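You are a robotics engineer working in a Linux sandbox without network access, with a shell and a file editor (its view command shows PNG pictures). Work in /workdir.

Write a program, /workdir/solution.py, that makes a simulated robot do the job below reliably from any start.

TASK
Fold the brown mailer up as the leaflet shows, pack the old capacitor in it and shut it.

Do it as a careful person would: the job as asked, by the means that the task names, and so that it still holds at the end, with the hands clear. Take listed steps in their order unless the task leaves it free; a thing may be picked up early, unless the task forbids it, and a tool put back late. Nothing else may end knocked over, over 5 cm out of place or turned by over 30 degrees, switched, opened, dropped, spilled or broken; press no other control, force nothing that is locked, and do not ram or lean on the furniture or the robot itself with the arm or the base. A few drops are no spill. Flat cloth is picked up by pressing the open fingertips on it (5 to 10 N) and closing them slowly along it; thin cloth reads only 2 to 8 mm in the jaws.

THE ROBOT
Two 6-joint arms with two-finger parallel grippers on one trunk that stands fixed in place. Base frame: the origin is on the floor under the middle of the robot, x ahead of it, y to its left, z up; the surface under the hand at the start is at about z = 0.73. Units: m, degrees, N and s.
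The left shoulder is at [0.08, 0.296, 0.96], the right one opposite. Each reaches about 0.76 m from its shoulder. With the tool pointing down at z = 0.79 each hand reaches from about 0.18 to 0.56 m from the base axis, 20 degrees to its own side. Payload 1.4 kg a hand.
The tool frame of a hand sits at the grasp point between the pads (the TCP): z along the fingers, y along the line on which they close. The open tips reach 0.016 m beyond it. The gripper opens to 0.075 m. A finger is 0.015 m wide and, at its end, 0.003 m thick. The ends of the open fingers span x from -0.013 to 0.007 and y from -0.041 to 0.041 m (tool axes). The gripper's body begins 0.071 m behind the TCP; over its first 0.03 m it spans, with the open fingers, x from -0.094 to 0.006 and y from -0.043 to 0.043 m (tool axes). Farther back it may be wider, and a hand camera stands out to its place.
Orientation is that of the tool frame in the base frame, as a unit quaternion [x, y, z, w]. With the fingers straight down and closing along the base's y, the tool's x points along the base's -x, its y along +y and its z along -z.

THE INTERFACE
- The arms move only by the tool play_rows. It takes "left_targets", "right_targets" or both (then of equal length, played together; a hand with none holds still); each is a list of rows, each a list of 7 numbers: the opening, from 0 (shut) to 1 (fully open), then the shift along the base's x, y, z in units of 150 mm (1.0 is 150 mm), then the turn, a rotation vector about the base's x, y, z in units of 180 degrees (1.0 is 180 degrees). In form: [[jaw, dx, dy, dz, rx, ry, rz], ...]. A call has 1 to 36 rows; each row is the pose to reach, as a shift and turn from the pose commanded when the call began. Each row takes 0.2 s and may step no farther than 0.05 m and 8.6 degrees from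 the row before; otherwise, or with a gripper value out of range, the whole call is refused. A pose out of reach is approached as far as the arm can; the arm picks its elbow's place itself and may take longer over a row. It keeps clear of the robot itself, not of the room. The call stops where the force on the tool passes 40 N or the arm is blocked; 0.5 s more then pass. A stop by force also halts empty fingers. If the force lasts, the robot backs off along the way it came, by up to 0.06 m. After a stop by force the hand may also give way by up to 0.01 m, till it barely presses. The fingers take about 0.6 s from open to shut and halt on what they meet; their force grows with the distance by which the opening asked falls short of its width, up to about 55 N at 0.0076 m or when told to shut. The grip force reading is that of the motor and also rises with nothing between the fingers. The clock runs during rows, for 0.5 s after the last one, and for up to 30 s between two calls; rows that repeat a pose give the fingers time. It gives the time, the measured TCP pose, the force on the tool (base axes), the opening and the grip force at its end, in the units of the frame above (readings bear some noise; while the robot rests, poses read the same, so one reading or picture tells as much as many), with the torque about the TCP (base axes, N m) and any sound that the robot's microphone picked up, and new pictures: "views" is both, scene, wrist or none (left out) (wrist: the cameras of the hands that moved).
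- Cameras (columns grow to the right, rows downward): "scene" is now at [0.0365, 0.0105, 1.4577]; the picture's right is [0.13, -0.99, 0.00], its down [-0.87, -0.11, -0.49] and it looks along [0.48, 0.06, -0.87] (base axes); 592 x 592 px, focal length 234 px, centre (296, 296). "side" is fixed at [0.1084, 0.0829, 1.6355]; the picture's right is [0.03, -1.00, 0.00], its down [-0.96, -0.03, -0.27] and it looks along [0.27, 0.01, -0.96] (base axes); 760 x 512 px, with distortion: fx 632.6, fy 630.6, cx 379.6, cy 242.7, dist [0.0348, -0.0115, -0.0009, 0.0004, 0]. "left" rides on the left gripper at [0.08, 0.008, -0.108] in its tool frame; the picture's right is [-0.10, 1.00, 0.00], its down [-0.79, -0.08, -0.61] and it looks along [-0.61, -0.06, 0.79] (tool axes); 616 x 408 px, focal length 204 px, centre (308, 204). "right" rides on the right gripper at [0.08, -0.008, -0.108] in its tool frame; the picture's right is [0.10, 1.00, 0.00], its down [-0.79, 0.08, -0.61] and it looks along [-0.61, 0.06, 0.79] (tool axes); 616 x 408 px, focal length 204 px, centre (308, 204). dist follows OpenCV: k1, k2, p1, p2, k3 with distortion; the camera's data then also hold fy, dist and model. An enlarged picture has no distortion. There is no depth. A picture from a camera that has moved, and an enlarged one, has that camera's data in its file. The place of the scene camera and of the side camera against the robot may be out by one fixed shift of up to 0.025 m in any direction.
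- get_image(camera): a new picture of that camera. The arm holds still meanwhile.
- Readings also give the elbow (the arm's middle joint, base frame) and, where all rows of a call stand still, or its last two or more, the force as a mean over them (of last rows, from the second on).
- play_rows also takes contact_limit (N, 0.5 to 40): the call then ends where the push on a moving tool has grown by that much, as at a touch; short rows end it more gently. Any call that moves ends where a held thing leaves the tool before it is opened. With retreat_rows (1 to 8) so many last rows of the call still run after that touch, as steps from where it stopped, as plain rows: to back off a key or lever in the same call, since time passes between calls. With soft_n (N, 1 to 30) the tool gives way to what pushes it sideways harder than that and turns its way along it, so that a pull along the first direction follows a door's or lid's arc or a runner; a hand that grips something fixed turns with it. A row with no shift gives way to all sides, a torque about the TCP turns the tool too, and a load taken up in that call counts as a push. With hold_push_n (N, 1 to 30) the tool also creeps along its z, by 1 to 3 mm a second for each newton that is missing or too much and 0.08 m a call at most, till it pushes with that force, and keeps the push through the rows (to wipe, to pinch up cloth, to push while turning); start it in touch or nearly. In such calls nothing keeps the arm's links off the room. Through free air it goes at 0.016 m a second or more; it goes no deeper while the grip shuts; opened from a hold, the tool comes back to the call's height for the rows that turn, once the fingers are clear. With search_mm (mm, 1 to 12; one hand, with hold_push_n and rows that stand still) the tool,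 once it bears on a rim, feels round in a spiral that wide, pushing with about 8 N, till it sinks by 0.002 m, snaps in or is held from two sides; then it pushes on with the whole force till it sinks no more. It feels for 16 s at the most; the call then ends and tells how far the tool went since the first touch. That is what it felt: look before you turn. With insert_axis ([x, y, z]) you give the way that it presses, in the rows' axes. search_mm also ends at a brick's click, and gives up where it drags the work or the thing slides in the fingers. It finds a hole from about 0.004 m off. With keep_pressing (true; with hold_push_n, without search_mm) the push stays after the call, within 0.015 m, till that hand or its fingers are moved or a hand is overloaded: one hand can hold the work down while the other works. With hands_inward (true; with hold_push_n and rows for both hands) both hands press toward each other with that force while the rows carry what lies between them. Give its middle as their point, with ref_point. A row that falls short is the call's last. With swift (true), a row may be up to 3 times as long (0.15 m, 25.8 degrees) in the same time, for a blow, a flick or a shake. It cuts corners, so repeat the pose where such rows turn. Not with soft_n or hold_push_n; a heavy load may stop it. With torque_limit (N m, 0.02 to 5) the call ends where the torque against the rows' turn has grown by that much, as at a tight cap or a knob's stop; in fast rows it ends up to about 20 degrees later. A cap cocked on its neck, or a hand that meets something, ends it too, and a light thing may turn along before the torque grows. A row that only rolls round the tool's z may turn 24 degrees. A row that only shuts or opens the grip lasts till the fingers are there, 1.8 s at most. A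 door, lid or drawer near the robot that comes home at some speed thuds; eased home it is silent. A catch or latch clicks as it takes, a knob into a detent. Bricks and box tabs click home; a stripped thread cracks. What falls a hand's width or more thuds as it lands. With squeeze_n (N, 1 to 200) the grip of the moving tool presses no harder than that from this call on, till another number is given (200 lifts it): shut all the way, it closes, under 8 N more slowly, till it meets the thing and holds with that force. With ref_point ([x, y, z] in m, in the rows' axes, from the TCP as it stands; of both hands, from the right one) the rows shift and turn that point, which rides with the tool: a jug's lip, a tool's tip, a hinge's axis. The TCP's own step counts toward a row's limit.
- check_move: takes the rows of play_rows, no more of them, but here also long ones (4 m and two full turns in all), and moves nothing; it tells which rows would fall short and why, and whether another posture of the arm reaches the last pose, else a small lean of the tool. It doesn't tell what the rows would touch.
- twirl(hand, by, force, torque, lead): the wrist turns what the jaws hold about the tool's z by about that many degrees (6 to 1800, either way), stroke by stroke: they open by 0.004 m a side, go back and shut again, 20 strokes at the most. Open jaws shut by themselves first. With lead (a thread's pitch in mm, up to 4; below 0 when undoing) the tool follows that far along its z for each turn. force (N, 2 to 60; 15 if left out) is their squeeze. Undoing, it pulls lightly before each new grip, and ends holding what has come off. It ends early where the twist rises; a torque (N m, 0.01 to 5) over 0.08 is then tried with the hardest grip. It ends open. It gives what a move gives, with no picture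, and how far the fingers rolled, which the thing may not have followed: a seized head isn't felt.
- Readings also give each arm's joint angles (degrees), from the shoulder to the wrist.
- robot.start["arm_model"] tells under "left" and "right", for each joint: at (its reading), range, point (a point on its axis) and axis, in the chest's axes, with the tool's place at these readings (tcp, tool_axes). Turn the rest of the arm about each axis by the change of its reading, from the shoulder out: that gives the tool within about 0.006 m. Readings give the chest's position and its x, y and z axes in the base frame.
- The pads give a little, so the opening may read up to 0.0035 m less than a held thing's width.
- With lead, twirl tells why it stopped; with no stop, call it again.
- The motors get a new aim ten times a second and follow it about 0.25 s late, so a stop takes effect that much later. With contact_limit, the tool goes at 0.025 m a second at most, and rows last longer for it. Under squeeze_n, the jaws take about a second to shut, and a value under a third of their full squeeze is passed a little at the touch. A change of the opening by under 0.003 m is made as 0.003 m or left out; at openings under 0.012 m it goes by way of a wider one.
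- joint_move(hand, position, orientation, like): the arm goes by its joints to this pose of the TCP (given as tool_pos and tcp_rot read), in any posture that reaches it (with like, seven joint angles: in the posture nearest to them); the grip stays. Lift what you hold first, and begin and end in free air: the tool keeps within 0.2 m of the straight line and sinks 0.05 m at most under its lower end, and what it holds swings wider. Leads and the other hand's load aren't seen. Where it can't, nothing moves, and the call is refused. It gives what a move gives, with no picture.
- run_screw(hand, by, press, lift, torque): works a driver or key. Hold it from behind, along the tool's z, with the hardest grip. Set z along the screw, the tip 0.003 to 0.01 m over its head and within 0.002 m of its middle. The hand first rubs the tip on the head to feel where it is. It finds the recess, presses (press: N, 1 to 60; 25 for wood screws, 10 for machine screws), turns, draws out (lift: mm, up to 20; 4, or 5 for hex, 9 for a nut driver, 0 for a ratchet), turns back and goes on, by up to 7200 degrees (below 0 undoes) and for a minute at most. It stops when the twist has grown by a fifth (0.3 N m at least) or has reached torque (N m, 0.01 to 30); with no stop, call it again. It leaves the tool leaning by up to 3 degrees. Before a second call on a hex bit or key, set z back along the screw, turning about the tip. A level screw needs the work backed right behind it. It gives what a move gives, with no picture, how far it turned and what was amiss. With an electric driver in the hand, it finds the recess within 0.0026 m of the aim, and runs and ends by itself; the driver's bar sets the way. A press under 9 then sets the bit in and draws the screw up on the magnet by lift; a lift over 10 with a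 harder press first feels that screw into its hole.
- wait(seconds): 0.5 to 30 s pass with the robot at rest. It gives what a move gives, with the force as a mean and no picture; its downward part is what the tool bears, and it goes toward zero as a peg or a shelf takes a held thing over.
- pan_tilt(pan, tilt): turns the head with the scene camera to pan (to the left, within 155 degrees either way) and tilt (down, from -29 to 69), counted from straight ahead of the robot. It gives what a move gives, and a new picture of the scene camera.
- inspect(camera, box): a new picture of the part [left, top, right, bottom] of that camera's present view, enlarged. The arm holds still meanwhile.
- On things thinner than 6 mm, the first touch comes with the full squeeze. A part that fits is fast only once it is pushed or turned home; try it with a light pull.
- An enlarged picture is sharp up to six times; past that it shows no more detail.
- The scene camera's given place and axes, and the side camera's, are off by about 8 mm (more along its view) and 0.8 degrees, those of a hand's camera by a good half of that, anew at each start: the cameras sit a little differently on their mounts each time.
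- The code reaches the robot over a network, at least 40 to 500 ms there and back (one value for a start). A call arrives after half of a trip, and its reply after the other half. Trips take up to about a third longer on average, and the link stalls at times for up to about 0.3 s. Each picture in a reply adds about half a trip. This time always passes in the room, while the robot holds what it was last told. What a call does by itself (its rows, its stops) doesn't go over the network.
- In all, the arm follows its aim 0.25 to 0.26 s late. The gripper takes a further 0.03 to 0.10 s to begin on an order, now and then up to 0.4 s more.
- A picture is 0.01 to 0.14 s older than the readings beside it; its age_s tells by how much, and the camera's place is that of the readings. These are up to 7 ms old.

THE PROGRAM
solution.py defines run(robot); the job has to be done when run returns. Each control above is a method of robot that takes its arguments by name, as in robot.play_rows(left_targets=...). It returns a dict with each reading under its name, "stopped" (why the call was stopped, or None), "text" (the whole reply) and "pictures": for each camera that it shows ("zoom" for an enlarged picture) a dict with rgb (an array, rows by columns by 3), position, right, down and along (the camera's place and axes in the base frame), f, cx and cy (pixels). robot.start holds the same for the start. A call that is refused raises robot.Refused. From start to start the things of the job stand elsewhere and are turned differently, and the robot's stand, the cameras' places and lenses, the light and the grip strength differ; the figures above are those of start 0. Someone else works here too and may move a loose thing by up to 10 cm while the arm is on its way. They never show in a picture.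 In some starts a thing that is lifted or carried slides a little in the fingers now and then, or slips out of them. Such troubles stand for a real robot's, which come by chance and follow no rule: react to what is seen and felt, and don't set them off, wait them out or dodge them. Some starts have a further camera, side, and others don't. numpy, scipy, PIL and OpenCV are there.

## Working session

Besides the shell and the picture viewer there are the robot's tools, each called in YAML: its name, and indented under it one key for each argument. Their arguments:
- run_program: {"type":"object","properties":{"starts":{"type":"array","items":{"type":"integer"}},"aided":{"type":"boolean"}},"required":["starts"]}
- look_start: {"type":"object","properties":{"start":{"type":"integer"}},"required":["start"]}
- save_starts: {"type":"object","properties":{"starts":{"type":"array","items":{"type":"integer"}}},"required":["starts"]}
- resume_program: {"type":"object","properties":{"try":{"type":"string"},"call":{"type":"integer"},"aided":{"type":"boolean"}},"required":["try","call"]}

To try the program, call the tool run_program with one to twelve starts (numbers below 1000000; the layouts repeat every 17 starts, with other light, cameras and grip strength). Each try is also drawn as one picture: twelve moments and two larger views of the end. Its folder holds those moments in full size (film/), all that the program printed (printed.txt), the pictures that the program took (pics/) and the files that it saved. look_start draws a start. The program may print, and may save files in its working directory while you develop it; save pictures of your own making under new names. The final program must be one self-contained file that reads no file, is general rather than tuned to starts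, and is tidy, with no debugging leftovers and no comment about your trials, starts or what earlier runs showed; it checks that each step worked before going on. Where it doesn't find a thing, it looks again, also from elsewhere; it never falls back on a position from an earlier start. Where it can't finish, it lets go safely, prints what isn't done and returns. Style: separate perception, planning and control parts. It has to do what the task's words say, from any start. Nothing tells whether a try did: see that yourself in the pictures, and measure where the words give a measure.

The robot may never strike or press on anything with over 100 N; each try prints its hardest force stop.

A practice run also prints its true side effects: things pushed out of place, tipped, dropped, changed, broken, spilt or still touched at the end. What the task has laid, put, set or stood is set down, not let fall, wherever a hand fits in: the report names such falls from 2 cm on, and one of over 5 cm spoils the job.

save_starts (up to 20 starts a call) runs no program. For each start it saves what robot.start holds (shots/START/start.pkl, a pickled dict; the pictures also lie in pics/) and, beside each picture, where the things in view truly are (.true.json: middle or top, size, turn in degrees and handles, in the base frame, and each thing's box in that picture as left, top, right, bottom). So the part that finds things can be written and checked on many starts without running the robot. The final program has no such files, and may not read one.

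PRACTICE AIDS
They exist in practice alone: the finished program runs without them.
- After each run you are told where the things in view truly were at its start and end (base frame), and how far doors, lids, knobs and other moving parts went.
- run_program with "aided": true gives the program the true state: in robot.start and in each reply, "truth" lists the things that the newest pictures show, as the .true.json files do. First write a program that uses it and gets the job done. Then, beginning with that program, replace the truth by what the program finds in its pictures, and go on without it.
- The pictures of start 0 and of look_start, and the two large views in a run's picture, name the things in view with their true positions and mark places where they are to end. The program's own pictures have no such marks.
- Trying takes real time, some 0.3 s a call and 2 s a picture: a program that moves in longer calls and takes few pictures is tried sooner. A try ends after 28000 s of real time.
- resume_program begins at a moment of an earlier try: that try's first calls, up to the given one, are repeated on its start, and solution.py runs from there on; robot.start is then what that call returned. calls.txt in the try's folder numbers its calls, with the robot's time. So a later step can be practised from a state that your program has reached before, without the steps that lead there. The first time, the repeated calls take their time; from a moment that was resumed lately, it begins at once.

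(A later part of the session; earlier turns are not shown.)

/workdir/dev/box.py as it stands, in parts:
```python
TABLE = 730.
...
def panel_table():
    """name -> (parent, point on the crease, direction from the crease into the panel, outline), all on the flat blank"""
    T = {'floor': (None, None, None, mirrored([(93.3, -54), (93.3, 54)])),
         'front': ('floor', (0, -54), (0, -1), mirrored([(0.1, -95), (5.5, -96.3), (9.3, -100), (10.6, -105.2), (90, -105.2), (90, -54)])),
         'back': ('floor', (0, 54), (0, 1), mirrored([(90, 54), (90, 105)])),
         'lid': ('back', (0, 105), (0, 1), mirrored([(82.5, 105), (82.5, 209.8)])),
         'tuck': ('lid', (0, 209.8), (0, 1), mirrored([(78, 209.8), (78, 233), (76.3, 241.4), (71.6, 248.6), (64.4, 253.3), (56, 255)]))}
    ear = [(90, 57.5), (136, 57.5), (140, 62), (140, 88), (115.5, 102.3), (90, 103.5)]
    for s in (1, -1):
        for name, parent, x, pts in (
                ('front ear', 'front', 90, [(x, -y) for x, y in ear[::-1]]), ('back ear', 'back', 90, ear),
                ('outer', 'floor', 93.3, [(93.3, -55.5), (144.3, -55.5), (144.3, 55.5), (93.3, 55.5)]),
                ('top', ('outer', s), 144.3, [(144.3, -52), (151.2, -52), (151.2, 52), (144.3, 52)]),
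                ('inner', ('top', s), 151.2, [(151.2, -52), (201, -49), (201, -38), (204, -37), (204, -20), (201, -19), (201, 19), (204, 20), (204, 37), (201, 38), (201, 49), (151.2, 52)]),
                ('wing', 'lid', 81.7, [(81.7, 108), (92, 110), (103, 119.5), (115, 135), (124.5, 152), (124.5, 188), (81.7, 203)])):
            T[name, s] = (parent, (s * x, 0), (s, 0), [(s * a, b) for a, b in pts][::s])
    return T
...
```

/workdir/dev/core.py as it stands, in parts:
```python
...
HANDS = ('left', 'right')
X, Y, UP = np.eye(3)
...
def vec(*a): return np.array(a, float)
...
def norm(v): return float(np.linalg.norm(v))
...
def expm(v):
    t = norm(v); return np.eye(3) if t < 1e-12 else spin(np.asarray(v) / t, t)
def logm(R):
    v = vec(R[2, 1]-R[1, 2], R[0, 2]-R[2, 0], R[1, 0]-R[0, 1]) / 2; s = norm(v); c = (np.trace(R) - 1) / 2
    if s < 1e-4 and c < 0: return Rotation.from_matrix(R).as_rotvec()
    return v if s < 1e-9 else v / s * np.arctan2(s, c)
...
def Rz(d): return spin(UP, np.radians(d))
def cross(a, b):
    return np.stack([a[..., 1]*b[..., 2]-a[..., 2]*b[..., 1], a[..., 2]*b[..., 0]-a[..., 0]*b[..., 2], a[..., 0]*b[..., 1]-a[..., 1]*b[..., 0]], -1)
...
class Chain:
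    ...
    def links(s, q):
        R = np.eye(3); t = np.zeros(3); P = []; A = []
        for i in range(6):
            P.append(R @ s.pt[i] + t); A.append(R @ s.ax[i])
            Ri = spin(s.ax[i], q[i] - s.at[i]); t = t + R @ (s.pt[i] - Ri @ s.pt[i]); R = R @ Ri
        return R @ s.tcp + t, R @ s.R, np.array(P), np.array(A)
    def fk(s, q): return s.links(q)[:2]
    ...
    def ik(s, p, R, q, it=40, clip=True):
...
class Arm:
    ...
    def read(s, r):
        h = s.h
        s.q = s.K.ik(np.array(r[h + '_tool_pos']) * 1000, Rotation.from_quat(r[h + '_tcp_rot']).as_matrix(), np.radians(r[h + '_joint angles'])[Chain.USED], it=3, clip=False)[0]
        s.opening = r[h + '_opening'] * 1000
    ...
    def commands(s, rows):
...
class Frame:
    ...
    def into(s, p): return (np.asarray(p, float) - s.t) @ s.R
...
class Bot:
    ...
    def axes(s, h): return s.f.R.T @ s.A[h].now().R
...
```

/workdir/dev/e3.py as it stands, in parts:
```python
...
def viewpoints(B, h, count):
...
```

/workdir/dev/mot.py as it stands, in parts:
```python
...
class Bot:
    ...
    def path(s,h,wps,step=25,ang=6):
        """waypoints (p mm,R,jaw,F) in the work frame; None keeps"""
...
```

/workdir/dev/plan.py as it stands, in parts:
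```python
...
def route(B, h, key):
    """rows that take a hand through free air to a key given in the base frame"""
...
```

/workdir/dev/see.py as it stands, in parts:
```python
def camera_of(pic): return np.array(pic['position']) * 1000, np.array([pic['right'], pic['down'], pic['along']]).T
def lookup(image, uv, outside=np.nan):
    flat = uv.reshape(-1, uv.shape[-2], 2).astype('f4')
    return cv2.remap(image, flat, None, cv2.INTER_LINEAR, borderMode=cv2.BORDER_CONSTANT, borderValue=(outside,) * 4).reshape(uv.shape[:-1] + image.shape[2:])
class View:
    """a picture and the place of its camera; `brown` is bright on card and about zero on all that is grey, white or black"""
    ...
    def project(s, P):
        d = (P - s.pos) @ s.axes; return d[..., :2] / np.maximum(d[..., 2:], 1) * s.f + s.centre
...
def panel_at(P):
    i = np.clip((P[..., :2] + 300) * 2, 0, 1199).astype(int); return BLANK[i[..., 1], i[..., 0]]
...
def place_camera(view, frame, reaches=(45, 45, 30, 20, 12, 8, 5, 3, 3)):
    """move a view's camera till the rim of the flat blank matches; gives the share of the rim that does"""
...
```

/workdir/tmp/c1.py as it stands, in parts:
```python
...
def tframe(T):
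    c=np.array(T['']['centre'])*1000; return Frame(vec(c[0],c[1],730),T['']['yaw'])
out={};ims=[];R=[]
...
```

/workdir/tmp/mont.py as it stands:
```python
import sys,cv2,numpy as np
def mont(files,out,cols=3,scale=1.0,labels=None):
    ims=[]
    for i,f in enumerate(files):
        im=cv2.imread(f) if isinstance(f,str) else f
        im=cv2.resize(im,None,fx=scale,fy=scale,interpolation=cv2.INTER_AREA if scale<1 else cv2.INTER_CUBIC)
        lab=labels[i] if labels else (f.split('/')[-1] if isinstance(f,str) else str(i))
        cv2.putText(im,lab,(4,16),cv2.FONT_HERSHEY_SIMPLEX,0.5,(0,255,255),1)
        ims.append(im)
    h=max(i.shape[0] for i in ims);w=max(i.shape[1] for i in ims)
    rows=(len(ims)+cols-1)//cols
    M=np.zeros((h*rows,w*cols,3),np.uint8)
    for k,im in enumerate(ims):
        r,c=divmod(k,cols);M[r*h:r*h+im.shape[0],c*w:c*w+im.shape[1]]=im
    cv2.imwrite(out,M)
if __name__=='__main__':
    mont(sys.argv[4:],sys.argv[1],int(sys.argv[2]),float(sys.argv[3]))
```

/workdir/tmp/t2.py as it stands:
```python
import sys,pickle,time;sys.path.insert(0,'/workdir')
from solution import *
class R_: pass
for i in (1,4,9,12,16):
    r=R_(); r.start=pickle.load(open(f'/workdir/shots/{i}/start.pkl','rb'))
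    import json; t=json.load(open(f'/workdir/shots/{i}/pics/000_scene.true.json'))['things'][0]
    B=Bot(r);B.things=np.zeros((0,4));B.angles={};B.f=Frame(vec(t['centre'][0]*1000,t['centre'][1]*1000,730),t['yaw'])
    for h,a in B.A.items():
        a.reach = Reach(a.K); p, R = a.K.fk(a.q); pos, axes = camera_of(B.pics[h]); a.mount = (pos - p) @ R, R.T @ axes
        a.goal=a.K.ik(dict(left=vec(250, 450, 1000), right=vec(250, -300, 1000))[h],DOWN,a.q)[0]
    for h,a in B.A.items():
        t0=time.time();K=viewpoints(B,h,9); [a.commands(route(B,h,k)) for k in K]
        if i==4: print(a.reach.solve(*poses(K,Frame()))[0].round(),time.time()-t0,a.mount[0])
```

```bash
cd /workdir && sed -i 's/(92, 110), (103, 119.5), (115, 135), (124.5, 152), (124.5, 188), (81.7, 203)/(92, 110), (103.4, 119.1), (115.3, 134.7), (124.5, 152), (124.5, 188.7), (81.7, 203.9)/' dev/box.py && python3 tmp/c1.py 2>&1 | tail -1 && cat > tmp/c2.py <<'E'
import sys,pickle,time;sys.path.insert(0,'/workdir')
exec(''.join(open(f'/workdir/dev/{n}.py').read() for n in ('core','box','plan','see')))
from scipy.optimize import least_squares
DD=pickle.load(open('/workdir/tmp/cal.pkl','rb'))
# linearised joint fit: per start/arm offsets+mount, shared extra terms; true blank pose is free per start
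def rows(D,v,K):
    h=v['h'];eye,axes=D['mount'][h]
    pn,An=v['nom'];Rn=An@axes.T;q=K.ik(pn-Rn@eye,Rn,v['q'],clip=False)[0]
    return q
data=[]
for d,D in DD.items():
    Ks={h:Chain(D['start'],h) for h in HANDS}
    for v in D['views']: v['q2']=rows(D,v,Ks[v['h']])
    data.append((D,Ks))
def grav(K,q):
    p,R,P,A=K.links(q); W=P[3]; com=[((P[1]+P[2])/2,1.),((P[2]+P[3])/2,1.),(p+R@vec(-40,0,-110),1.)]
    T=np.zeros((3,6))
    for i,(c,m) in enumerate(com):
        n=(2,3,6)[i]; T[i,:n]=(cross(A,c-P)[:n]@(-UP))/1000*9.81
    return T
def extra(K,v,s):
    G=v.setdefault('G',grav(K,v['q2'])); e=np.zeros(6)
    e[1]=s[0]*G[1,1]+s[1]*G[2,1]; e[2]=s[2]*G[1,2]+s[3]*G[2,2]; e[3]=s[4]*G[2,3]; e[4]=s[5]*G[2,4]; e[5]=s[6]*G[2,5]
    e+=s[7:13]*v['slip']; e[3:]+=s[13:16]*np.tanh(G[2,3:]/.1)
    return np.radians(e)
def res(D,Ks,x,s,use=None):
    f=Frame(*D['frame']);mid=f.t;Q=Rz(x[2]);out=[]
    for i,v in enumerate(D['views']):
        h=v['h'];y=x[3:15] if h=='left' else x[15:27];eye,axes=D['mount'][h];K=Ks[h]
        p,R=K.fk(v['q2']+np.radians(y[:6])+extra(K,v,s));pos=p+R@(eye+y[6:9]);A=R@expm(np.radians(y[9:]))@axes
        mp=mid+Q@(v['pos']-mid)+vec(x[0],x[1],0);mA=Q@v['axes']
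        tip=(vec(0,0,16)-eye)@axes
        out.append(np.r_[(pos+A@tip)-(mp+mA@tip),np.degrees(logm(A@mA.T))])
    return np.array(out)
PRI=np.r_[30,30,3,[1.,2,2,2.5,2.5,2.5,4,4,4,.4,.4,.4]*2]
W=vec(1,1,1,.25,.25,.25)
def jac(f,x):
    r=f(x);return r,np.stack([(f(x+1e-3*e)-r)/1e-3 for e in np.eye(len(x))],1)
def solve(free):
    s=np.zeros(16);Xs=[np.zeros(27) for _ in data]
    for it in range(3):
        H=np.eye(16)*np.where(free,1,1e12);g=H@s;parts=[]
        for (D,Ks),x in zip(data,Xs):
            r,J=jac(lambda z:(res(D,Ks,z[:27],z[27:])/W).ravel(),np.r_[x,s]);A,Bm=J[:,:27],J[:,27:]
            Hi=np.linalg.inv(A.T@A+np.diag(PRI**-2.));gx=A.T@r+x/PRI**2
            H+=Bm.T@Bm-Bm.T@A@Hi@A.T@Bm;g+=Bm.T@r-Bm.T@A@Hi@gx;parts.append((Hi,gx,A.T@Bm))
        ds=-np.linalg.solve(H,g);s=s+ds;Xs=[x-Hi@(gx+AB@ds) for x,(Hi,gx,AB) in zip(Xs,parts)]
    R=np.vstack([res(D,Ks,x,s) for (D,Ks),x in zip(data,Xs)]);print('rms',R.std(0).round(2),'s',s.round(3),'sd',np.sqrt(np.diag(np.linalg.inv(H))).round(2));return s,Xs
solve(np.zeros(16,bool));s,Xs=solve(np.ones(16,bool))
for x in Xs: print(x[:3].round(1),x[3:15].round(1),x[15:].round(1))
pickle.dump((s,Xs),open('/workdir/tmp/cal2.pkl','wb'))
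E
python3 tmp/c2.py
```

```text
[ 82. 108.] 0.7; [ 82. 203.] 0.8; [ 80. 210.] 0.6; [140. -65.] 0.5; [144. -53.] 1.0; [144.  53.] 1.0; [204.  34.] -0.5; 421 -0.0261547007071312
rms [1.   1.09 1.11 0.28 0.22 0.21] s [ 0.  0. -0.  0.  0. -0. -0. -0. -0. -0. -0.  0. -0.  0. -0. -0.] sd [0. 0. 0. 0. 0. 0. 0. 0. 0. 0. 0. 0. 0. 0. 0. 0.]
rms [0.7  0.65 0.95 0.25 0.14 0.15] s [ 0.013  0.147 -0.651  0.259 -0.08  -0.453 -0.022 -0.16  -0.103 -0.052 -0.038 -0.037 -0.033  0.178  0.077 -0.129] sd [0.09 0.09 0.27 0.11 0.14 0.28 0.99 0.02 0.02 0.02 0.02 0.03 0.03 0.05 0.08 0.21]
[  0.7 -12.   -1.5] [ 1.6 -0.4 -0.6 -1.   0.4  0.8  0.9  1.9 -1.5 -0.5 -0.1 -0.1] [-2.  -0.1 -0.1  2.4 -0.7 -5.5  1.9  0.4 -1.1 -0.1  0.  -0.2]
[-11.9   3.5   0.6] [-0.8  0.   0.1  3.3  0.4  1.   0.7  0.9  1.6  0.2  0.3 -0. ] [ 0.6 -0.1 -0.2  1.6  0.2 -1.5  7.2 -1.  -5.8  0.2 -0.6 -0. ]
[ 9.5 -4.2 -0.5] [-0.3 -0.5 -0.  -2.2 -2.  -1.2  2.1 -0.5  6.1  0.3  0.3  0. ] [-0.3 -0.3 -0.4 -0.5  1.6 -1.6 -1.5  1.3  1.1  0.1  0.1 -0.1]
[-6.   5.7  0.4] [-0.7 -0.2  0.2  1.3 -0.2 -3.8  2.9  5.4  3.4 -0.1 -0.5 -0. ] [ 0.6 -0.3 -0.3  0.1 -0.1 -0.8  2.4  4.6 -1.8 -0.2  0.5 -0.1]
[-6.2 -8.4 -0.8] [ 1.4 -0.5  0.1  0.5 -0.  -2.7 -3.8  0.4  4.1 -0.2 -0.1  0.1] [-1.2  0.3 -0.1  3.9  0.5 -4.   1.2  6.3  3.7  0.3 -0.5 -0.2]
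```

```bash
cd /workdir && cat > tmp/c3.py <<'E'
exec(open('/workdir/tmp/c2.py').read().split("def res(")[0])
def res(D,Ks,x,s):
    f=Frame(*D['frame']);mid=f.t;Q=Rz(x[2]);out=[]
    for i,v in enumerate(D['views']):
        h=v['h'];y=x[3:3+NP] if h=='left' else x[3+NP:];eye,axes=D['mount'][h];K=Ks[h]
        p,R=K.fk(v['q2']+np.radians(y[:6])+extra(K,v,s));G=expm(np.radians(np.r_[y[15:17],0]));p=K.pt[0]+G@(p-K.pt[0]);R=G@R
        pos=p+R@(eye+y[6:9])+y[12:15];A=R@expm(np.radians(y[9:12]))@axes
        mp=mid+Q@(v['pos']-mid)+vec(x[0],x[1],0);mA=Q@v['axes']
        tip=(vec(0,0,16)-eye)@axes
        out.append(np.r_[(pos+A@tip)-(mp+mA@tip),np.degrees(logm(A@mA.T))])
    return np.array(out)
NP=17
exec("W="+open('/workdir/tmp/c2.py').read().split("\nW=")[1].split("solve(np.zeros")[0].replace('27','(3+2*NP)'))
PRI=np.r_[.4,.4,.2,[1.,2,2,2.5,2.5,2.5,4,4,4,.4,.4,.4,6,6,6,.5,.5]*2]
s,Xs=solve(np.ones(16,bool))
for x in Xs:
    for y in x[3:].reshape(2,-1): print(y[:6].round(1),y[6:9].round(1),y[9:12].round(1),y[12:15].round(1),y[15:].round(1))
E
python3 tmp/c3.py
```

```text
rms [0.32 0.28 0.29 0.07 0.05 0.05] s [ 0.032  0.093 -0.055  0.025  0.23   0.101 -0.    -0.168 -0.039 -0.009 -0.019 -0.036 -0.04   0.155  0.131  0.011] sd [0.09 0.1  0.28 0.12 0.15 0.31 0.99 0.02 0.02 0.02 0.02 0.03 0.03 0.06 0.09 0.21]
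[ 0.2  0.  -0.2 -1.4  0.4  0.8] [ 1.1  2.  -1.9] [-0.5 -0.1 -0.1] [-6.1  1.2  1.2] [-0.1 -0.4]
[-0.5  0.2  0.1  2.2 -1.  -5.2] [ 1.9 -0.3 -1.8] [-0.2  0.1 -0.1] [ 9.9  2.5 -0.7] [-0.2 -0.7]
[-0.2  0.3 -0.1  3.8  0.2  1.2] [0.8 0.9 0.6] [ 0.2  0.3 -0. ] [15.1 -0.8 -3.4] [ 0.2 -0.7]
[-0.  -0.1 -0.1  1.6 -0.1 -1.4] [ 7.7 -1.2 -6.7] [ 0.2 -0.6 -0. ] [ 8.3  1.1 -1. ] [-0.2 -0.3]
[-0.6  0.   0.3 -2.5 -2.2 -0.9] [ 2.3 -0.4  5.8] [0.4 0.3 0. ] [-9.4  1.4  0.5] [ 0.2 -0.8]
[ 0.3  0.5  0.2 -1.   1.3 -1.2] [-0.8  0.5  0. ] [ 0.   0.1 -0. ] [-3.5  1.1  0.3] [-0.  -1.1]
[-0.2  0.3  0.4  1.1 -0.5 -3.5] [2.7 5.5 3.4] [-0.1 -0.5 -0. ] [ 7.4 -2.5  0.5] [ 0.3 -0.9]
[ 0.  -0.2 -0.  -0.1 -0.4 -0.7] [ 3.   4.  -2.4] [-0.2  0.6 -0.1] [ 2.  -1.4 -0.1] [-0.2 -0.5]
[ 0.6 -0.2 -0.1  0.8 -0.1 -2.7] [-3.6  0.4  3.4] [-0.3 -0.1  0.1] [ 4.3  2.1 -2. ] [-0.  -0.5]
[-0.5  0.3  0.3  3.8 -0.1 -3.7] [1.7 5.5 2.7] [ 0.3 -0.4 -0.2] [14.3  4.  -1.5] [-0.5 -0.9]
```

```bash
cd /workdir && cat > tmp/c4.py <<'E'
exec(open('/workdir/tmp/c3.py').read().split("s,Xs=solve(")[0])
for name,idx in (('none',[]),('J1',[7]),('J1+sag2',[7,1]),('J1+sag2+wrist',[7,1,13,14]),('J1+sag24+wrist',[7,1,4,5,13,14])):
    fr=np.zeros(16,bool);fr[idx]=True;print(name);s,Xs=solve(fr);Y_=np.array(Xs)[:,3:].reshape(-1,NP);print('   mean',Y_.mean(0).round(1),'\n   sd  ',Y_.std(0).round(1))
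E
python3 tmp/c4.py | sed 's/ sd \[0.*//'
```

```text
none
rms [0.59 0.78 0.53 0.15 0.17 0.17] s [ 0.  0. -0.  0.  0.  0.  0. -0. -0. -0. -0.  0. -0.  0.  0.  0.]
   mean [-0.1  0.2  0.3  0.7 -0.3 -1.8  1.7  1.7 -0.2 -0.1 -0.  -0.1  4.5  1.  -0.3 -0.1 -0.5] 
   sd   [0.4 0.2 0.2 2.1 0.8 2.  2.8 2.4 3.6 0.3 0.4 0.1 8.1 1.8 1.6 0.4 0.2]
J1
rms [0.47 0.36 0.39 0.15 0.16 0.11] s [ 0.     0.    -0.     0.     0.     0.     0.    -0.174 -0.    -0.    -0.    -0.    -0.     0.     0.     0.   ]
   mean [-0.1  0.3  0.1  0.9 -0.3 -1.8  1.8  1.6 -0.7 -0.  -0.  -0.1  4.1  0.8 -1.1 -0.1 -0.5] 
   sd   [0.4 0.2 0.2 2.1 0.9 2.  2.8 2.3 3.5 0.3 0.4 0.1 7.9 1.8 1.6 0.4 0.2]
J1+sag2
rms [0.46 0.34 0.34 0.14 0.17 0.1 ] s [-0.     0.071 -0.     0.     0.     0.     0.    -0.167 -0.     0.    -0.    -0.    -0.     0.     0.     0.   ]
   mean [-0.1 -0.1  0.1  1.  -0.3 -1.7  1.8  1.6 -0.9 -0.  -0.  -0.1  4.5  0.9 -1.7 -0.1 -0.5] 
   sd   [0.4 0.2 0.2 2.1 0.9 2.  2.8 2.3 3.4 0.3 0.4 0.1 7.9 1.9 1.6 0.4 0.2]
J1+sag2+wrist
rms [0.36 0.29 0.32 0.09 0.08 0.07] s [-0.     0.102 -0.     0.     0.     0.     0.    -0.167 -0.     0.    -0.    -0.    -0.     0.263  0.155  0.   ]
   mean [-0.1  0.1  0.2  0.8 -0.3 -1.7  1.7  1.7 -0.  -0.  -0.  -0.1  4.5  0.9 -0.7 -0.1 -0.7] 
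   sd   [0.3 0.2 0.2 2.  0.9 1.9 2.8 2.4 3.5 0.3 0.4 0.1 8.  1.8 1.3 0.3 0.3]
J1+sag24+wrist
rms [0.32 0.29 0.3  0.08 0.07 0.06] s [-0.     0.111 -0.    -0.     0.283  0.188  0.    -0.164 -0.     0.    -0.    -0.    -0.     0.143  0.127  0.   ]
   mean [-0.1  0.1  0.1  0.8 -0.3 -1.7  1.7  1.7  0.3 -0.  -0.  -0.1  4.3  0.9 -0.7 -0.1 -0.7] 
   sd   [0.3 0.2 0.2 2.  0.9 1.9 2.7 2.3 3.5 0.3 0.4 0.1 8.  1.8 1.3 0.2 0.3]
```

```bash
cd /workdir
cat > tmp/c5.py <<'E'
exec(open('/workdir/tmp/c1.py').read().split("out={}")[0])
DD=pickle.load(open('/workdir/tmp/cal.pkl','rb'));ims=[]
for d,D2 in DD.items():
    D=pickle.load(open(d,'rb'));t=D['truth0']['old capacitor'];f=Frame(vec(*(np.array(t['centre'][:2])*1000),730),t['yaw']);C=f.out([(x,y,z) for x in(-50.5,50.5) for y in(-26,26) for z in(0,32)]);c=[]
    for v,w in zip(D['views']+[dict(pic=D['blank']),dict(pic=D['table'])],D2['views']+[D2['scene_fit']]*2):
        V=View(v['pic'],w['pos'],w['axes']);uv=V.project(C);H,W=V.brown.shape
        if uv.min()>3 and uv[:,0].max()<W-3 and uv[:,1].max()<H-3:
            m=uv.mean(0);r=np.ptp(uv,axis=0).max()*.7;k=150/r;im=cv2.warpAffine(v['pic']['rgb'][...,::-1],np.array([[k,0,150-k*m[0]],[0,k,150-k*m[1]]]),(300,300),flags=cv2.INTER_CUBIC)
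            for u in (uv-m)*k+150: cv2.circle(im,tuple(int(x) for x in u),2,(0,255,0),-1)
            c.append((r,im))
    ims+=[x[1] for x in sorted(c[:-1],key=lambda x:-x[0])[:2]+c[-1:]]
mont(ims,'/workdir/tmp/a.png',5,1)
E
python3 tmp/c5.py
```

```text
(no output)
```

View /workdir/tmp/a.png

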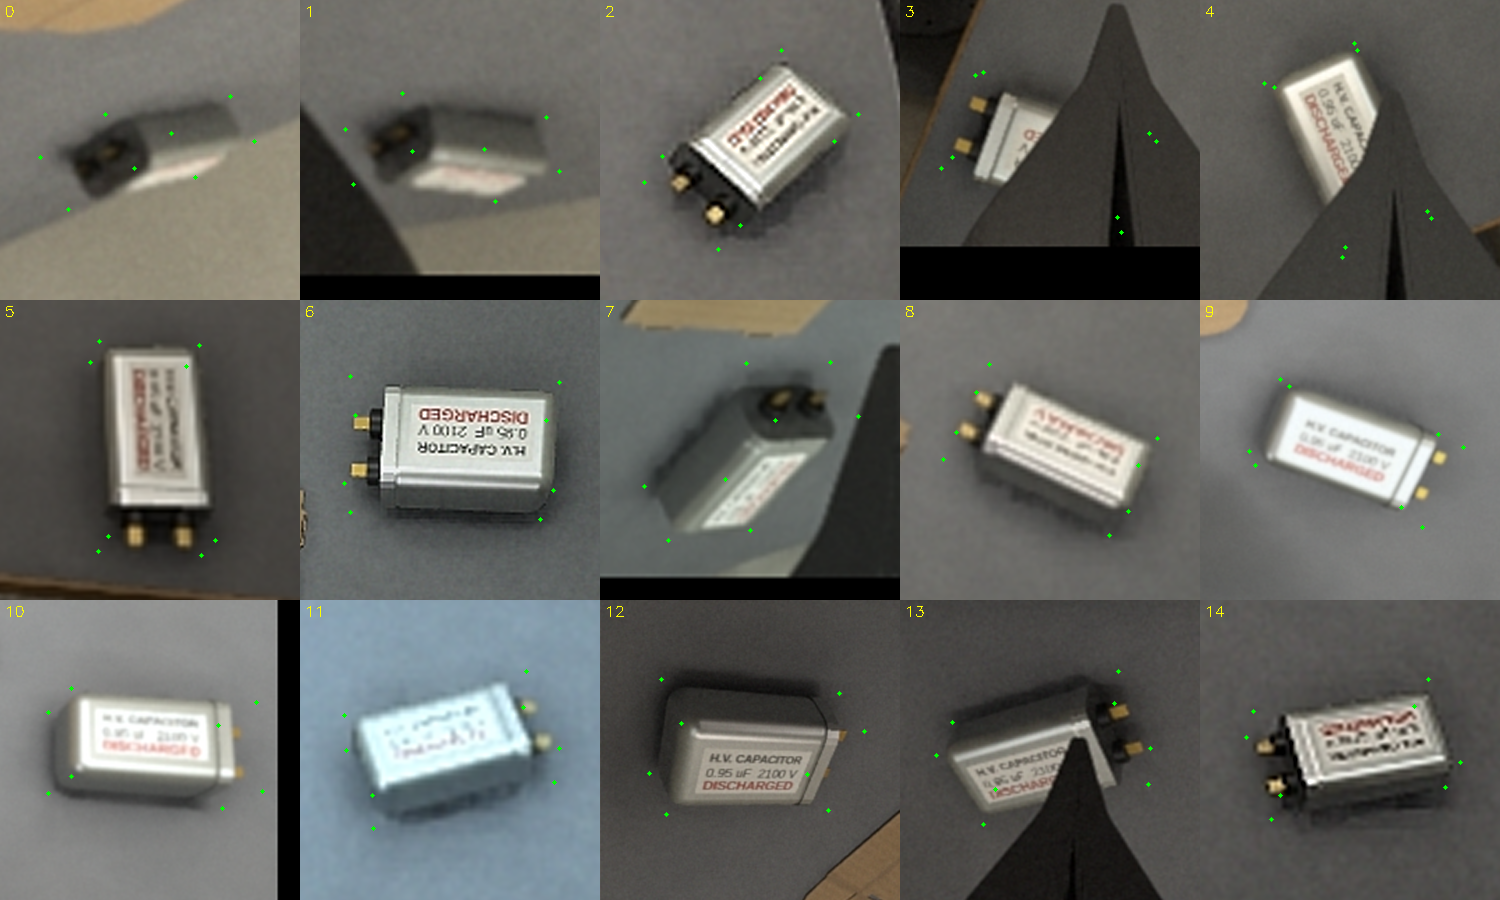

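```bash
cd /workdir && cat > dev/survey.py <<'E'
class Grid:
    """level cells over the table"""
    def __init__(s, low, high, cell):
        s.low = vec(*low); s.cell = cell; s.x, s.y = np.meshgrid(*[np.arange(a, b, cell) for a, b in zip(low, high)], indexing='ij')
    def seen(s, view, image, z=TABLE): return lookup(image, view.project(np.stack([s.x, s.y, z + 0 * s.x], -1)), 0)
    def read(s, image, P):
        i = np.clip(np.round((P[..., :2] - s.low) / s.cell).astype(int), 0, np.array(image.shape) - 1); return image[i[..., 0], i[..., 1]]
    def size(s, mm): n = int(mm / s.cell) | 1; return np.ones((n, n), 'u1')
AREA = Grid((100, -650), (1000, 800), 4)
def find_blank(view):
    """rough place of the flat blank, and how well it matches (0 to 1)"""
    brown = AREA.seen(view, view.brown); card = np.clip(brown / np.percentile(brown, 98) * 2 - .4, 0, 1).astype('f4'); patch = Grid((-300, -300), (301, 301), AREA.cell); best = (-1,)
    card = cv2.copyMakeBorder(card, *[len(patch.x) // 2] * 4, cv2.BORDER_CONSTANT)
    for yaw in range(-180, 180, 3):
        inside = (panel_at(np.stack([patch.x, patch.y, 0 * patch.x], -1) @ Rz(yaw)) >= 0).astype('f4'); ring = cv2.dilate(inside, patch.size(50)) - inside
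        score = cv2.matchTemplate(card, inside / inside.sum() - ring / ring.sum(), cv2.TM_CCORR); i = np.unravel_index(score.argmax(), score.shape)
        best = max(best, (float(score[i]), AREA.x[i], AREA.y[i], yaw))
    return Frame(vec(*best[1:3], TABLE), best[3]), best[0]
def whiteness(view): return np.minimum(view.rgb[..., 0] / view.cast, view.rgb[..., 2])
def find_can(view, z=TABLE, near=None, reach=140):
    """the capacitor's can, by its bright top"""
    grid = Grid((130, -520), (700, 450), 2) if near is None else Grid(near[:2] - reach, near[:2] + reach, 2)
    white = grid.seen(view, whiteness(view), z + 31); ground = cv2.medianBlur(white.astype('u1'), 71).astype('f4'); best = (2.5, None)
    for share in (1.25, 1.45, 1.8, 2.4):
        mask = cv2.morphologyEx(((white > share * ground) & (white > 40)).astype('u1'), cv2.MORPH_CLOSE, grid.size(7)); mask = cv2.morphologyEx(mask, cv2.MORPH_OPEN, grid.size(7))
        for outline in cv2.findContours(mask, cv2.RETR_EXTERNAL, cv2.CHAIN_APPROX_NONE)[0]:
            (j, i), size, turn = cv2.minAreaRect(outline); fill = cv2.contourArea(outline) / max(size[0] * size[1], 1); width, length = (np.sort(size) + 1) * grid.cell
            misfit = np.hypot(np.hypot((length - 83) / 7, (width - 45) / 5), (1 - fill) / .15)
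            if misfit < best[0]: best = misfit, Frame(vec(*(grid.low + vec(i, j) * grid.cell), z), wrap(90 * (size[0] > size[1]) - turn))
    find_can.misfit = best[0]
    return best[1]
class Room:
    """the table's near and right edges, and what stands at the back of it"""
    def __init__(s, near=200., right=-280., taken=AREA.x > 600):
        s.near = near; s.right = right; s.free = cv2.distanceTransform((~(taken | (AREA.y < right - 140))).astype('u1'), cv2.DIST_L2, 5) * AREA.cell
    def gap(s, P): return AREA.read(s.free, P)
    def on_table(s, P): return np.minimum(P[..., 0] - s.near, P[..., 1] - s.right)
def survey_room(view, blank, can):
    colour = np.log(AREA.seen(view, view.rgb) + 10); cells = np.stack([AREA.x, AREA.y, 0 * AREA.x], -1)
    loose = (panel_at(blank.into(cells)) >= 0) | (np.linalg.norm(cells[..., :2] - can.t[:2], axis=-1) < 70); loose = cv2.dilate(loose.astype('u1'), AREA.size(25)) > 0
    def edge(axis, lines, before, least):
        step = np.ma.array(abs(np.roll(colour, 1, axis) - np.roll(colour, -1, axis)).max(-1), mask=loose | ~lines)
        places = (AREA.x[:, 0], AREA.y[0])[axis]; found = places[(np.ma.median(step, 1 - axis).filled(0) > least) & (places < before)]; s = np.ma.median(step, 1 - axis).filled(0); edge.s = s[(places < before) & (places > found.max() - 20)]
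        return found.max() - AREA.cell
    near = edge(0, abs(AREA.y - 50) < 280, blank.t[0] - 30, .12); a = edge.s; right = edge(1, abs(AREA.x - near - 200) < 170, -150, .05); survey_room.debug = a, edge.s
    white = AREA.seen(view, whiteness(view)); table = np.median(white[(AREA.x > near) & (AREA.x < near + 400) & (AREA.y > right) & (AREA.y < 400) & ~loose])
    taken = ((white > 1.4 * table) & (AREA.x > near + 280) & (AREA.y > right + 10) & ~loose).astype('u1')
    taken = cv2.morphologyEx(cv2.morphologyEx(taken, cv2.MORPH_OPEN, AREA.size(10)), cv2.MORPH_CLOSE, AREA.size(60))
    return Room(near, right, np.maximum.accumulate(cv2.dilate(taken, AREA.size(10)) > 0, 0))
E
cat > tmp/c6.py <<'E'
exec(open('/workdir/tmp/c1.py').read().split("out={}")[0]);exec(open('/workdir/dev/survey.py').read())
def wrap(a): return (a + 180) % 360 - 180
DD=pickle.load(open('/workdir/tmp/cal.pkl','rb'));ims=[]
for d,D2 in DD.items():
    D=pickle.load(open(d,'rb'));t=D['truth0']['old capacitor'];c=Frame(vec(*(np.array(t['centre'][:2])*1000),730),t['yaw']);f=tframe(D['truth0'])
    V=View(D['table'],*camera_of(D['table']));t0=time.time();b,sc=find_blank(V);print(d[18:25],(b.t-f.t)[:2],wrap(b.yaw-f.yaw),round(sc,2),round(time.time()-t0,1),end=' | ')
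    V=View(D['table'],D2['scene_fit']['pos'],D2['scene_fit']['axes']);k=find_can(V);print(c.into(k.t).round(1)[:2],round(wrap(2*(k.yaw-c.yaw))/2),round(find_can.misfit,1),end=' | ')
    r=survey_room(V,f,k);print(r.near,r.right,*[(a[:7].round(2),a[7:].max().round(2)) for a in survey_room.debug])
    im=AREA.seen(V,V.rgb).astype('u1')[...,::-1].copy();im[(r.free<1)]//=2;im[r.free<1,2]+=100;im[(abs(AREA.x-r.near)<2)|(abs(AREA.y-r.right)<2)]=(0,255,0);ims.append(im[::-1,::-1].copy())
    o=[]
    for v,w in zip(D['views'],D2['views']):
        k=find_can(View(v['pic'],w['pos'],w['axes']),near=c.t)
        if k: o.append((c.into(k.t).round()[:2].tolist(),round(wrap(2*(k.yaw-c.yaw))/2),round(find_can.misfit,1)))
    print('     ',o)
mont(ims,'/workdir/tmp/a.png',3,1.5)
E
python3 tmp/c6.py | sed 's/np.float..//g'
```

```text
start11 [-11.  25.] -1.0 0.9 0.3 | [-6.4  0.7] 0 0.7 | 304 -406 (array([0.51, 0.91, 1.05, 0.23, 0.13, 0.02, 0.02], dtype=float32), (0.02)) (array([0.16, 0.13, 0.1 , 0.53, 0.45, 0.03, 0.02], dtype=float32), (0.02))
      [([-6.0, -1.0], 0, (1.4))]
start14 [ 5. -8.] -1.0 0.95 0.3 | [-5.9  0.2] 1 0.7 | 204 -398 (array([0.6 , 0.21, 0.77, 0.27, 0.12, 0.03, 0.01], dtype=float32), (0.02)) (array([0.02, 0.05, 0.18, 0.25, 0.1 , 0.04, 0.01], dtype=float32), (0.02))
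      [([-6.0, -3.0], -1, (0.9)), ([-6.0, -3.0], -1, (1.4)), ([-106.0, -26.0], -66, (2.1))]
start16 [34. -9.] 1.0 0.79 0.3 | [-6.1  3.1] 0 0.8 | 304 -394 (array([0.36, 0.65, 0.81, 0.26, 0.13, 0.04, 0.01], dtype=float32), (0.01)) (array([0.05, 0.17, 0.26, 0.14, 0.05, 0.02, 0.01], dtype=float32), (0.01))
      [([-10.0, -1.0], 2, (1.8)), ([-7.0, -1.0], 2, (1.9)), ([-12.0, -2.0], 4, (2.5)), ([-14.0, 3.0], 11, (2.2)), ([-6.0, 3.0], 0, (0.6)), ([68.0, 141.0], -66, (1.9))]
start4/ [ 8. -9.] -1.0 0.91 0.3 | [-3.9  0.2] 0 0.6 | 256 -294 (array([0.65, 0.59, 1.05, 0.39, 0.15, 0.05, 0.02], dtype=float32), (0.02)) (array([0.06, 0.21, 0.33, 0.19, 0.08, 0.02, 0.01], dtype=float32), (0.02))
      [([-6.0, 0.0], 5, (2.4)), ([-11.0, 0.0], 5, (1.4)), ([-5.0, 1.0], 0, (0.7)), ([-4.0, 2.0], 0, (0.7)), ([-3.0, -4.0], 0, (1.9))]
start9/ [11. 11.] 1.0 0.93 0.3 | [-5.5  2.5] -1 0.6 | 200 -398 (array([0.47, 0.58, 0.42, 0.85, 0.22, 0.12, 0.03], dtype=float32), (0.03)) (array([0.05, 0.07, 0.19, 0.21, 0.11, 0.05, 0.02], dtype=float32), (0.02))
      [([-8.0, 3.0], -1, (1.4)), ([-5.0, 4.0], -1, (0.6)), ([-6.0, 2.0], -1, (2.1))]
```

View /workdir/tmp/a.png

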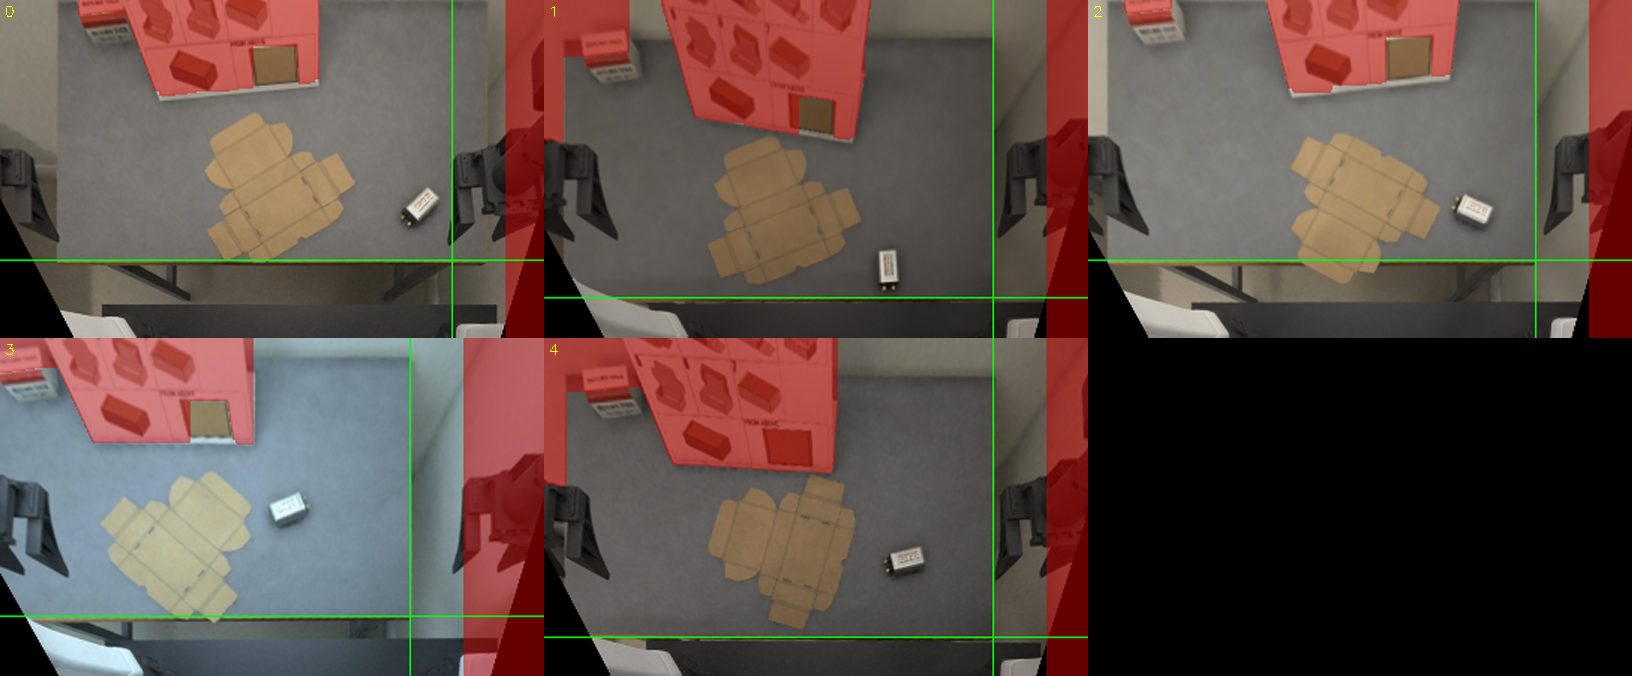

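```bash
cd /workdir
sed -e 's/for i in (1,4,9,12,16)/for i in (1,)/' -e '/t0=time/,$d' tmp/t2.py > tmp/t3.py; cat >> tmp/t3.py <<'E'
        if h=='right': break
        K=viewpoints(B,h,9)
        for n,k in enumerate(K):
            C=a.commands(route(B,h,k))
            if n in (3,4): print(n,len(C)); print(np.array([np.r_[np.degrees(c[0]),a.K.fk(c[0])[0]] for c in C[:14:2]+C[-1:]]).round())
            a.qc,a.goal,a.slip,a.key=C[-1]
E
python3 tmp/t3.py; cat runs/075_start1/calls.txt | tr '\n' ';'
```

```text
left 1509 99 [1.   0.95 0.99 0.87 0.95 0.98 0.85 0.85 0.94]
3 7
[[ 37. -23. 146.  17. 103.  71. 303. 117. 925.]
 [ 26. -16. 147.   5.  92.  63. 335. 129. 905.]
 [ 15.  -8. 149.  -7.  80.  56. 364. 153. 890.]
 [  4.  -1. 151. -19.  68.  49. 385. 186. 877.]
 [  4.  -1. 151. -19.  68.  49. 385. 186. 877.]]
4 20
[[  3.  -4. 149. -13.  68.  43. 388. 194. 888.]
 [  1.  -6. 145.  -3.  67.  32. 380. 210. 891.]
 [ -1.  -8. 142.   7.  66.  20. 369. 227. 897.]
 [ -3. -10. 138.  17.  66.   8. 356. 243. 905.]
 [ -5. -12. 135.  27.  65.  -3. 341. 258. 917.]
 [ -8. -14. 132.  38.  64. -15. 324. 272. 930.]
 [-10. -16. 128.  48.  63. -26. 306. 283. 946.]
 [-14. -18. 135.  53.  62. -50. 263. 299. 915.]]
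1 1.2 s joint_move;2 2.5 s joint_move;3 3.9 s pan_tilt;4 4.4 s inspect;5 4.8 s inspect;6 5.2 s inspect;7 5.6 s get_image;8 10.9 s play_rows;9 12.2 s wait;10 12.5 s inspect;11 15.4 s play_rows;12 16.7 s wait;13 16.9 s inspect;14 19.2 s play_rows;15 20.5 s wait;16 20.8 s inspect;17 23.1 s play_rows;18 24.4 s wait;19 24.6 s inspect;20 29.6 s play_rows;21 30.9 s wait;22 31.1 s inspect;23 33.7 s play_rows;
```

```bash
cd /workdir && sed -i 's/if n in (3,4)/if n in (5,)/; s/C\[:14:2\]+C\[-1:\]/C[:12]/' tmp/t3.py && python3 tmp/t3.py; grep -h "out of reach" -r runs/*/printed.txt | cut -c1-200 | sort | uniq -c | sort -rn | head -8
```

```text
left 1509 99 [1.   0.95 0.99 0.87 0.95 0.98 0.85 0.85 0.94]
5 30
[[-15. -18. 136.  54.  61. -44. 253. 296. 914.]
 [-16. -18. 136.  55.  61. -40. 248. 295. 914.]
 [-17. -17. 136.  56.  60. -36. 244. 293. 915.]
 [-18. -17. 136.  56.  59. -32. 240. 291. 915.]
 [-19. -17. 136.  57.  59. -27. 236. 289. 916.]
 [-20. -16. 136.  58.  58. -23. 233. 287. 917.]
 [-22. -16. 136.  58.  58. -19. 230. 285. 919.]
 [-23. -16. 136.  59.  57. -14. 228. 282. 921.]
 [-24. -15. 137.  60.  57. -10. 226. 280. 923.]
 [-25. -15. 137.  61.  56.  -6. 225. 278. 925.]
 [-26. -15. 137.  61.  55.  -2. 224. 276. 927.]
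 [-27. -14. 137.  62.  55.   3. 223. 274. 930.]]
      2     if any('out of reach' in l or 'would meet' in l for l in extra): raise Failed('short')
      1 lean 5 N 6 (-19.8,-1.3) (-19.0,-1.2)   NOTE None ['right hand out of reach, approached as far as the arm can: row 1 (row 1: the arm would meet the other arm; short by 0.011 m and 1.0 degrees)']
      1   NOTE ['left hand out of reach, approached as far as the arm can: row 8 (row 8']
      1   NOTE ['left hand out of reach, approached as far as the arm can: row 2 (row 2']
      1   NOTE None ['right hand out of reach, approached as far as the arm can: row 4 (row 4: the arm would meet the other arm; short by 0.01 m and 0.0 degrees)']
      1   NOTE None ['right hand out of reach, approached as far as the arm can: row 1 (row 1: the arm would meet the other arm; short by 0.007 m and 1.0 degrees)']
      1   NOTE None ["right hand out of reach, approached as far as the arm can: row 8 (row 8: the arm would meet the robot's body; short by 0.005 m and 1.0 degrees)"]
      1   NOTE None ["right hand out of reach, approached as far as the arm can: row 5 (row 5: the arm would meet the robot's body; short by 0.004 m and 0.0 degrees)"]
```

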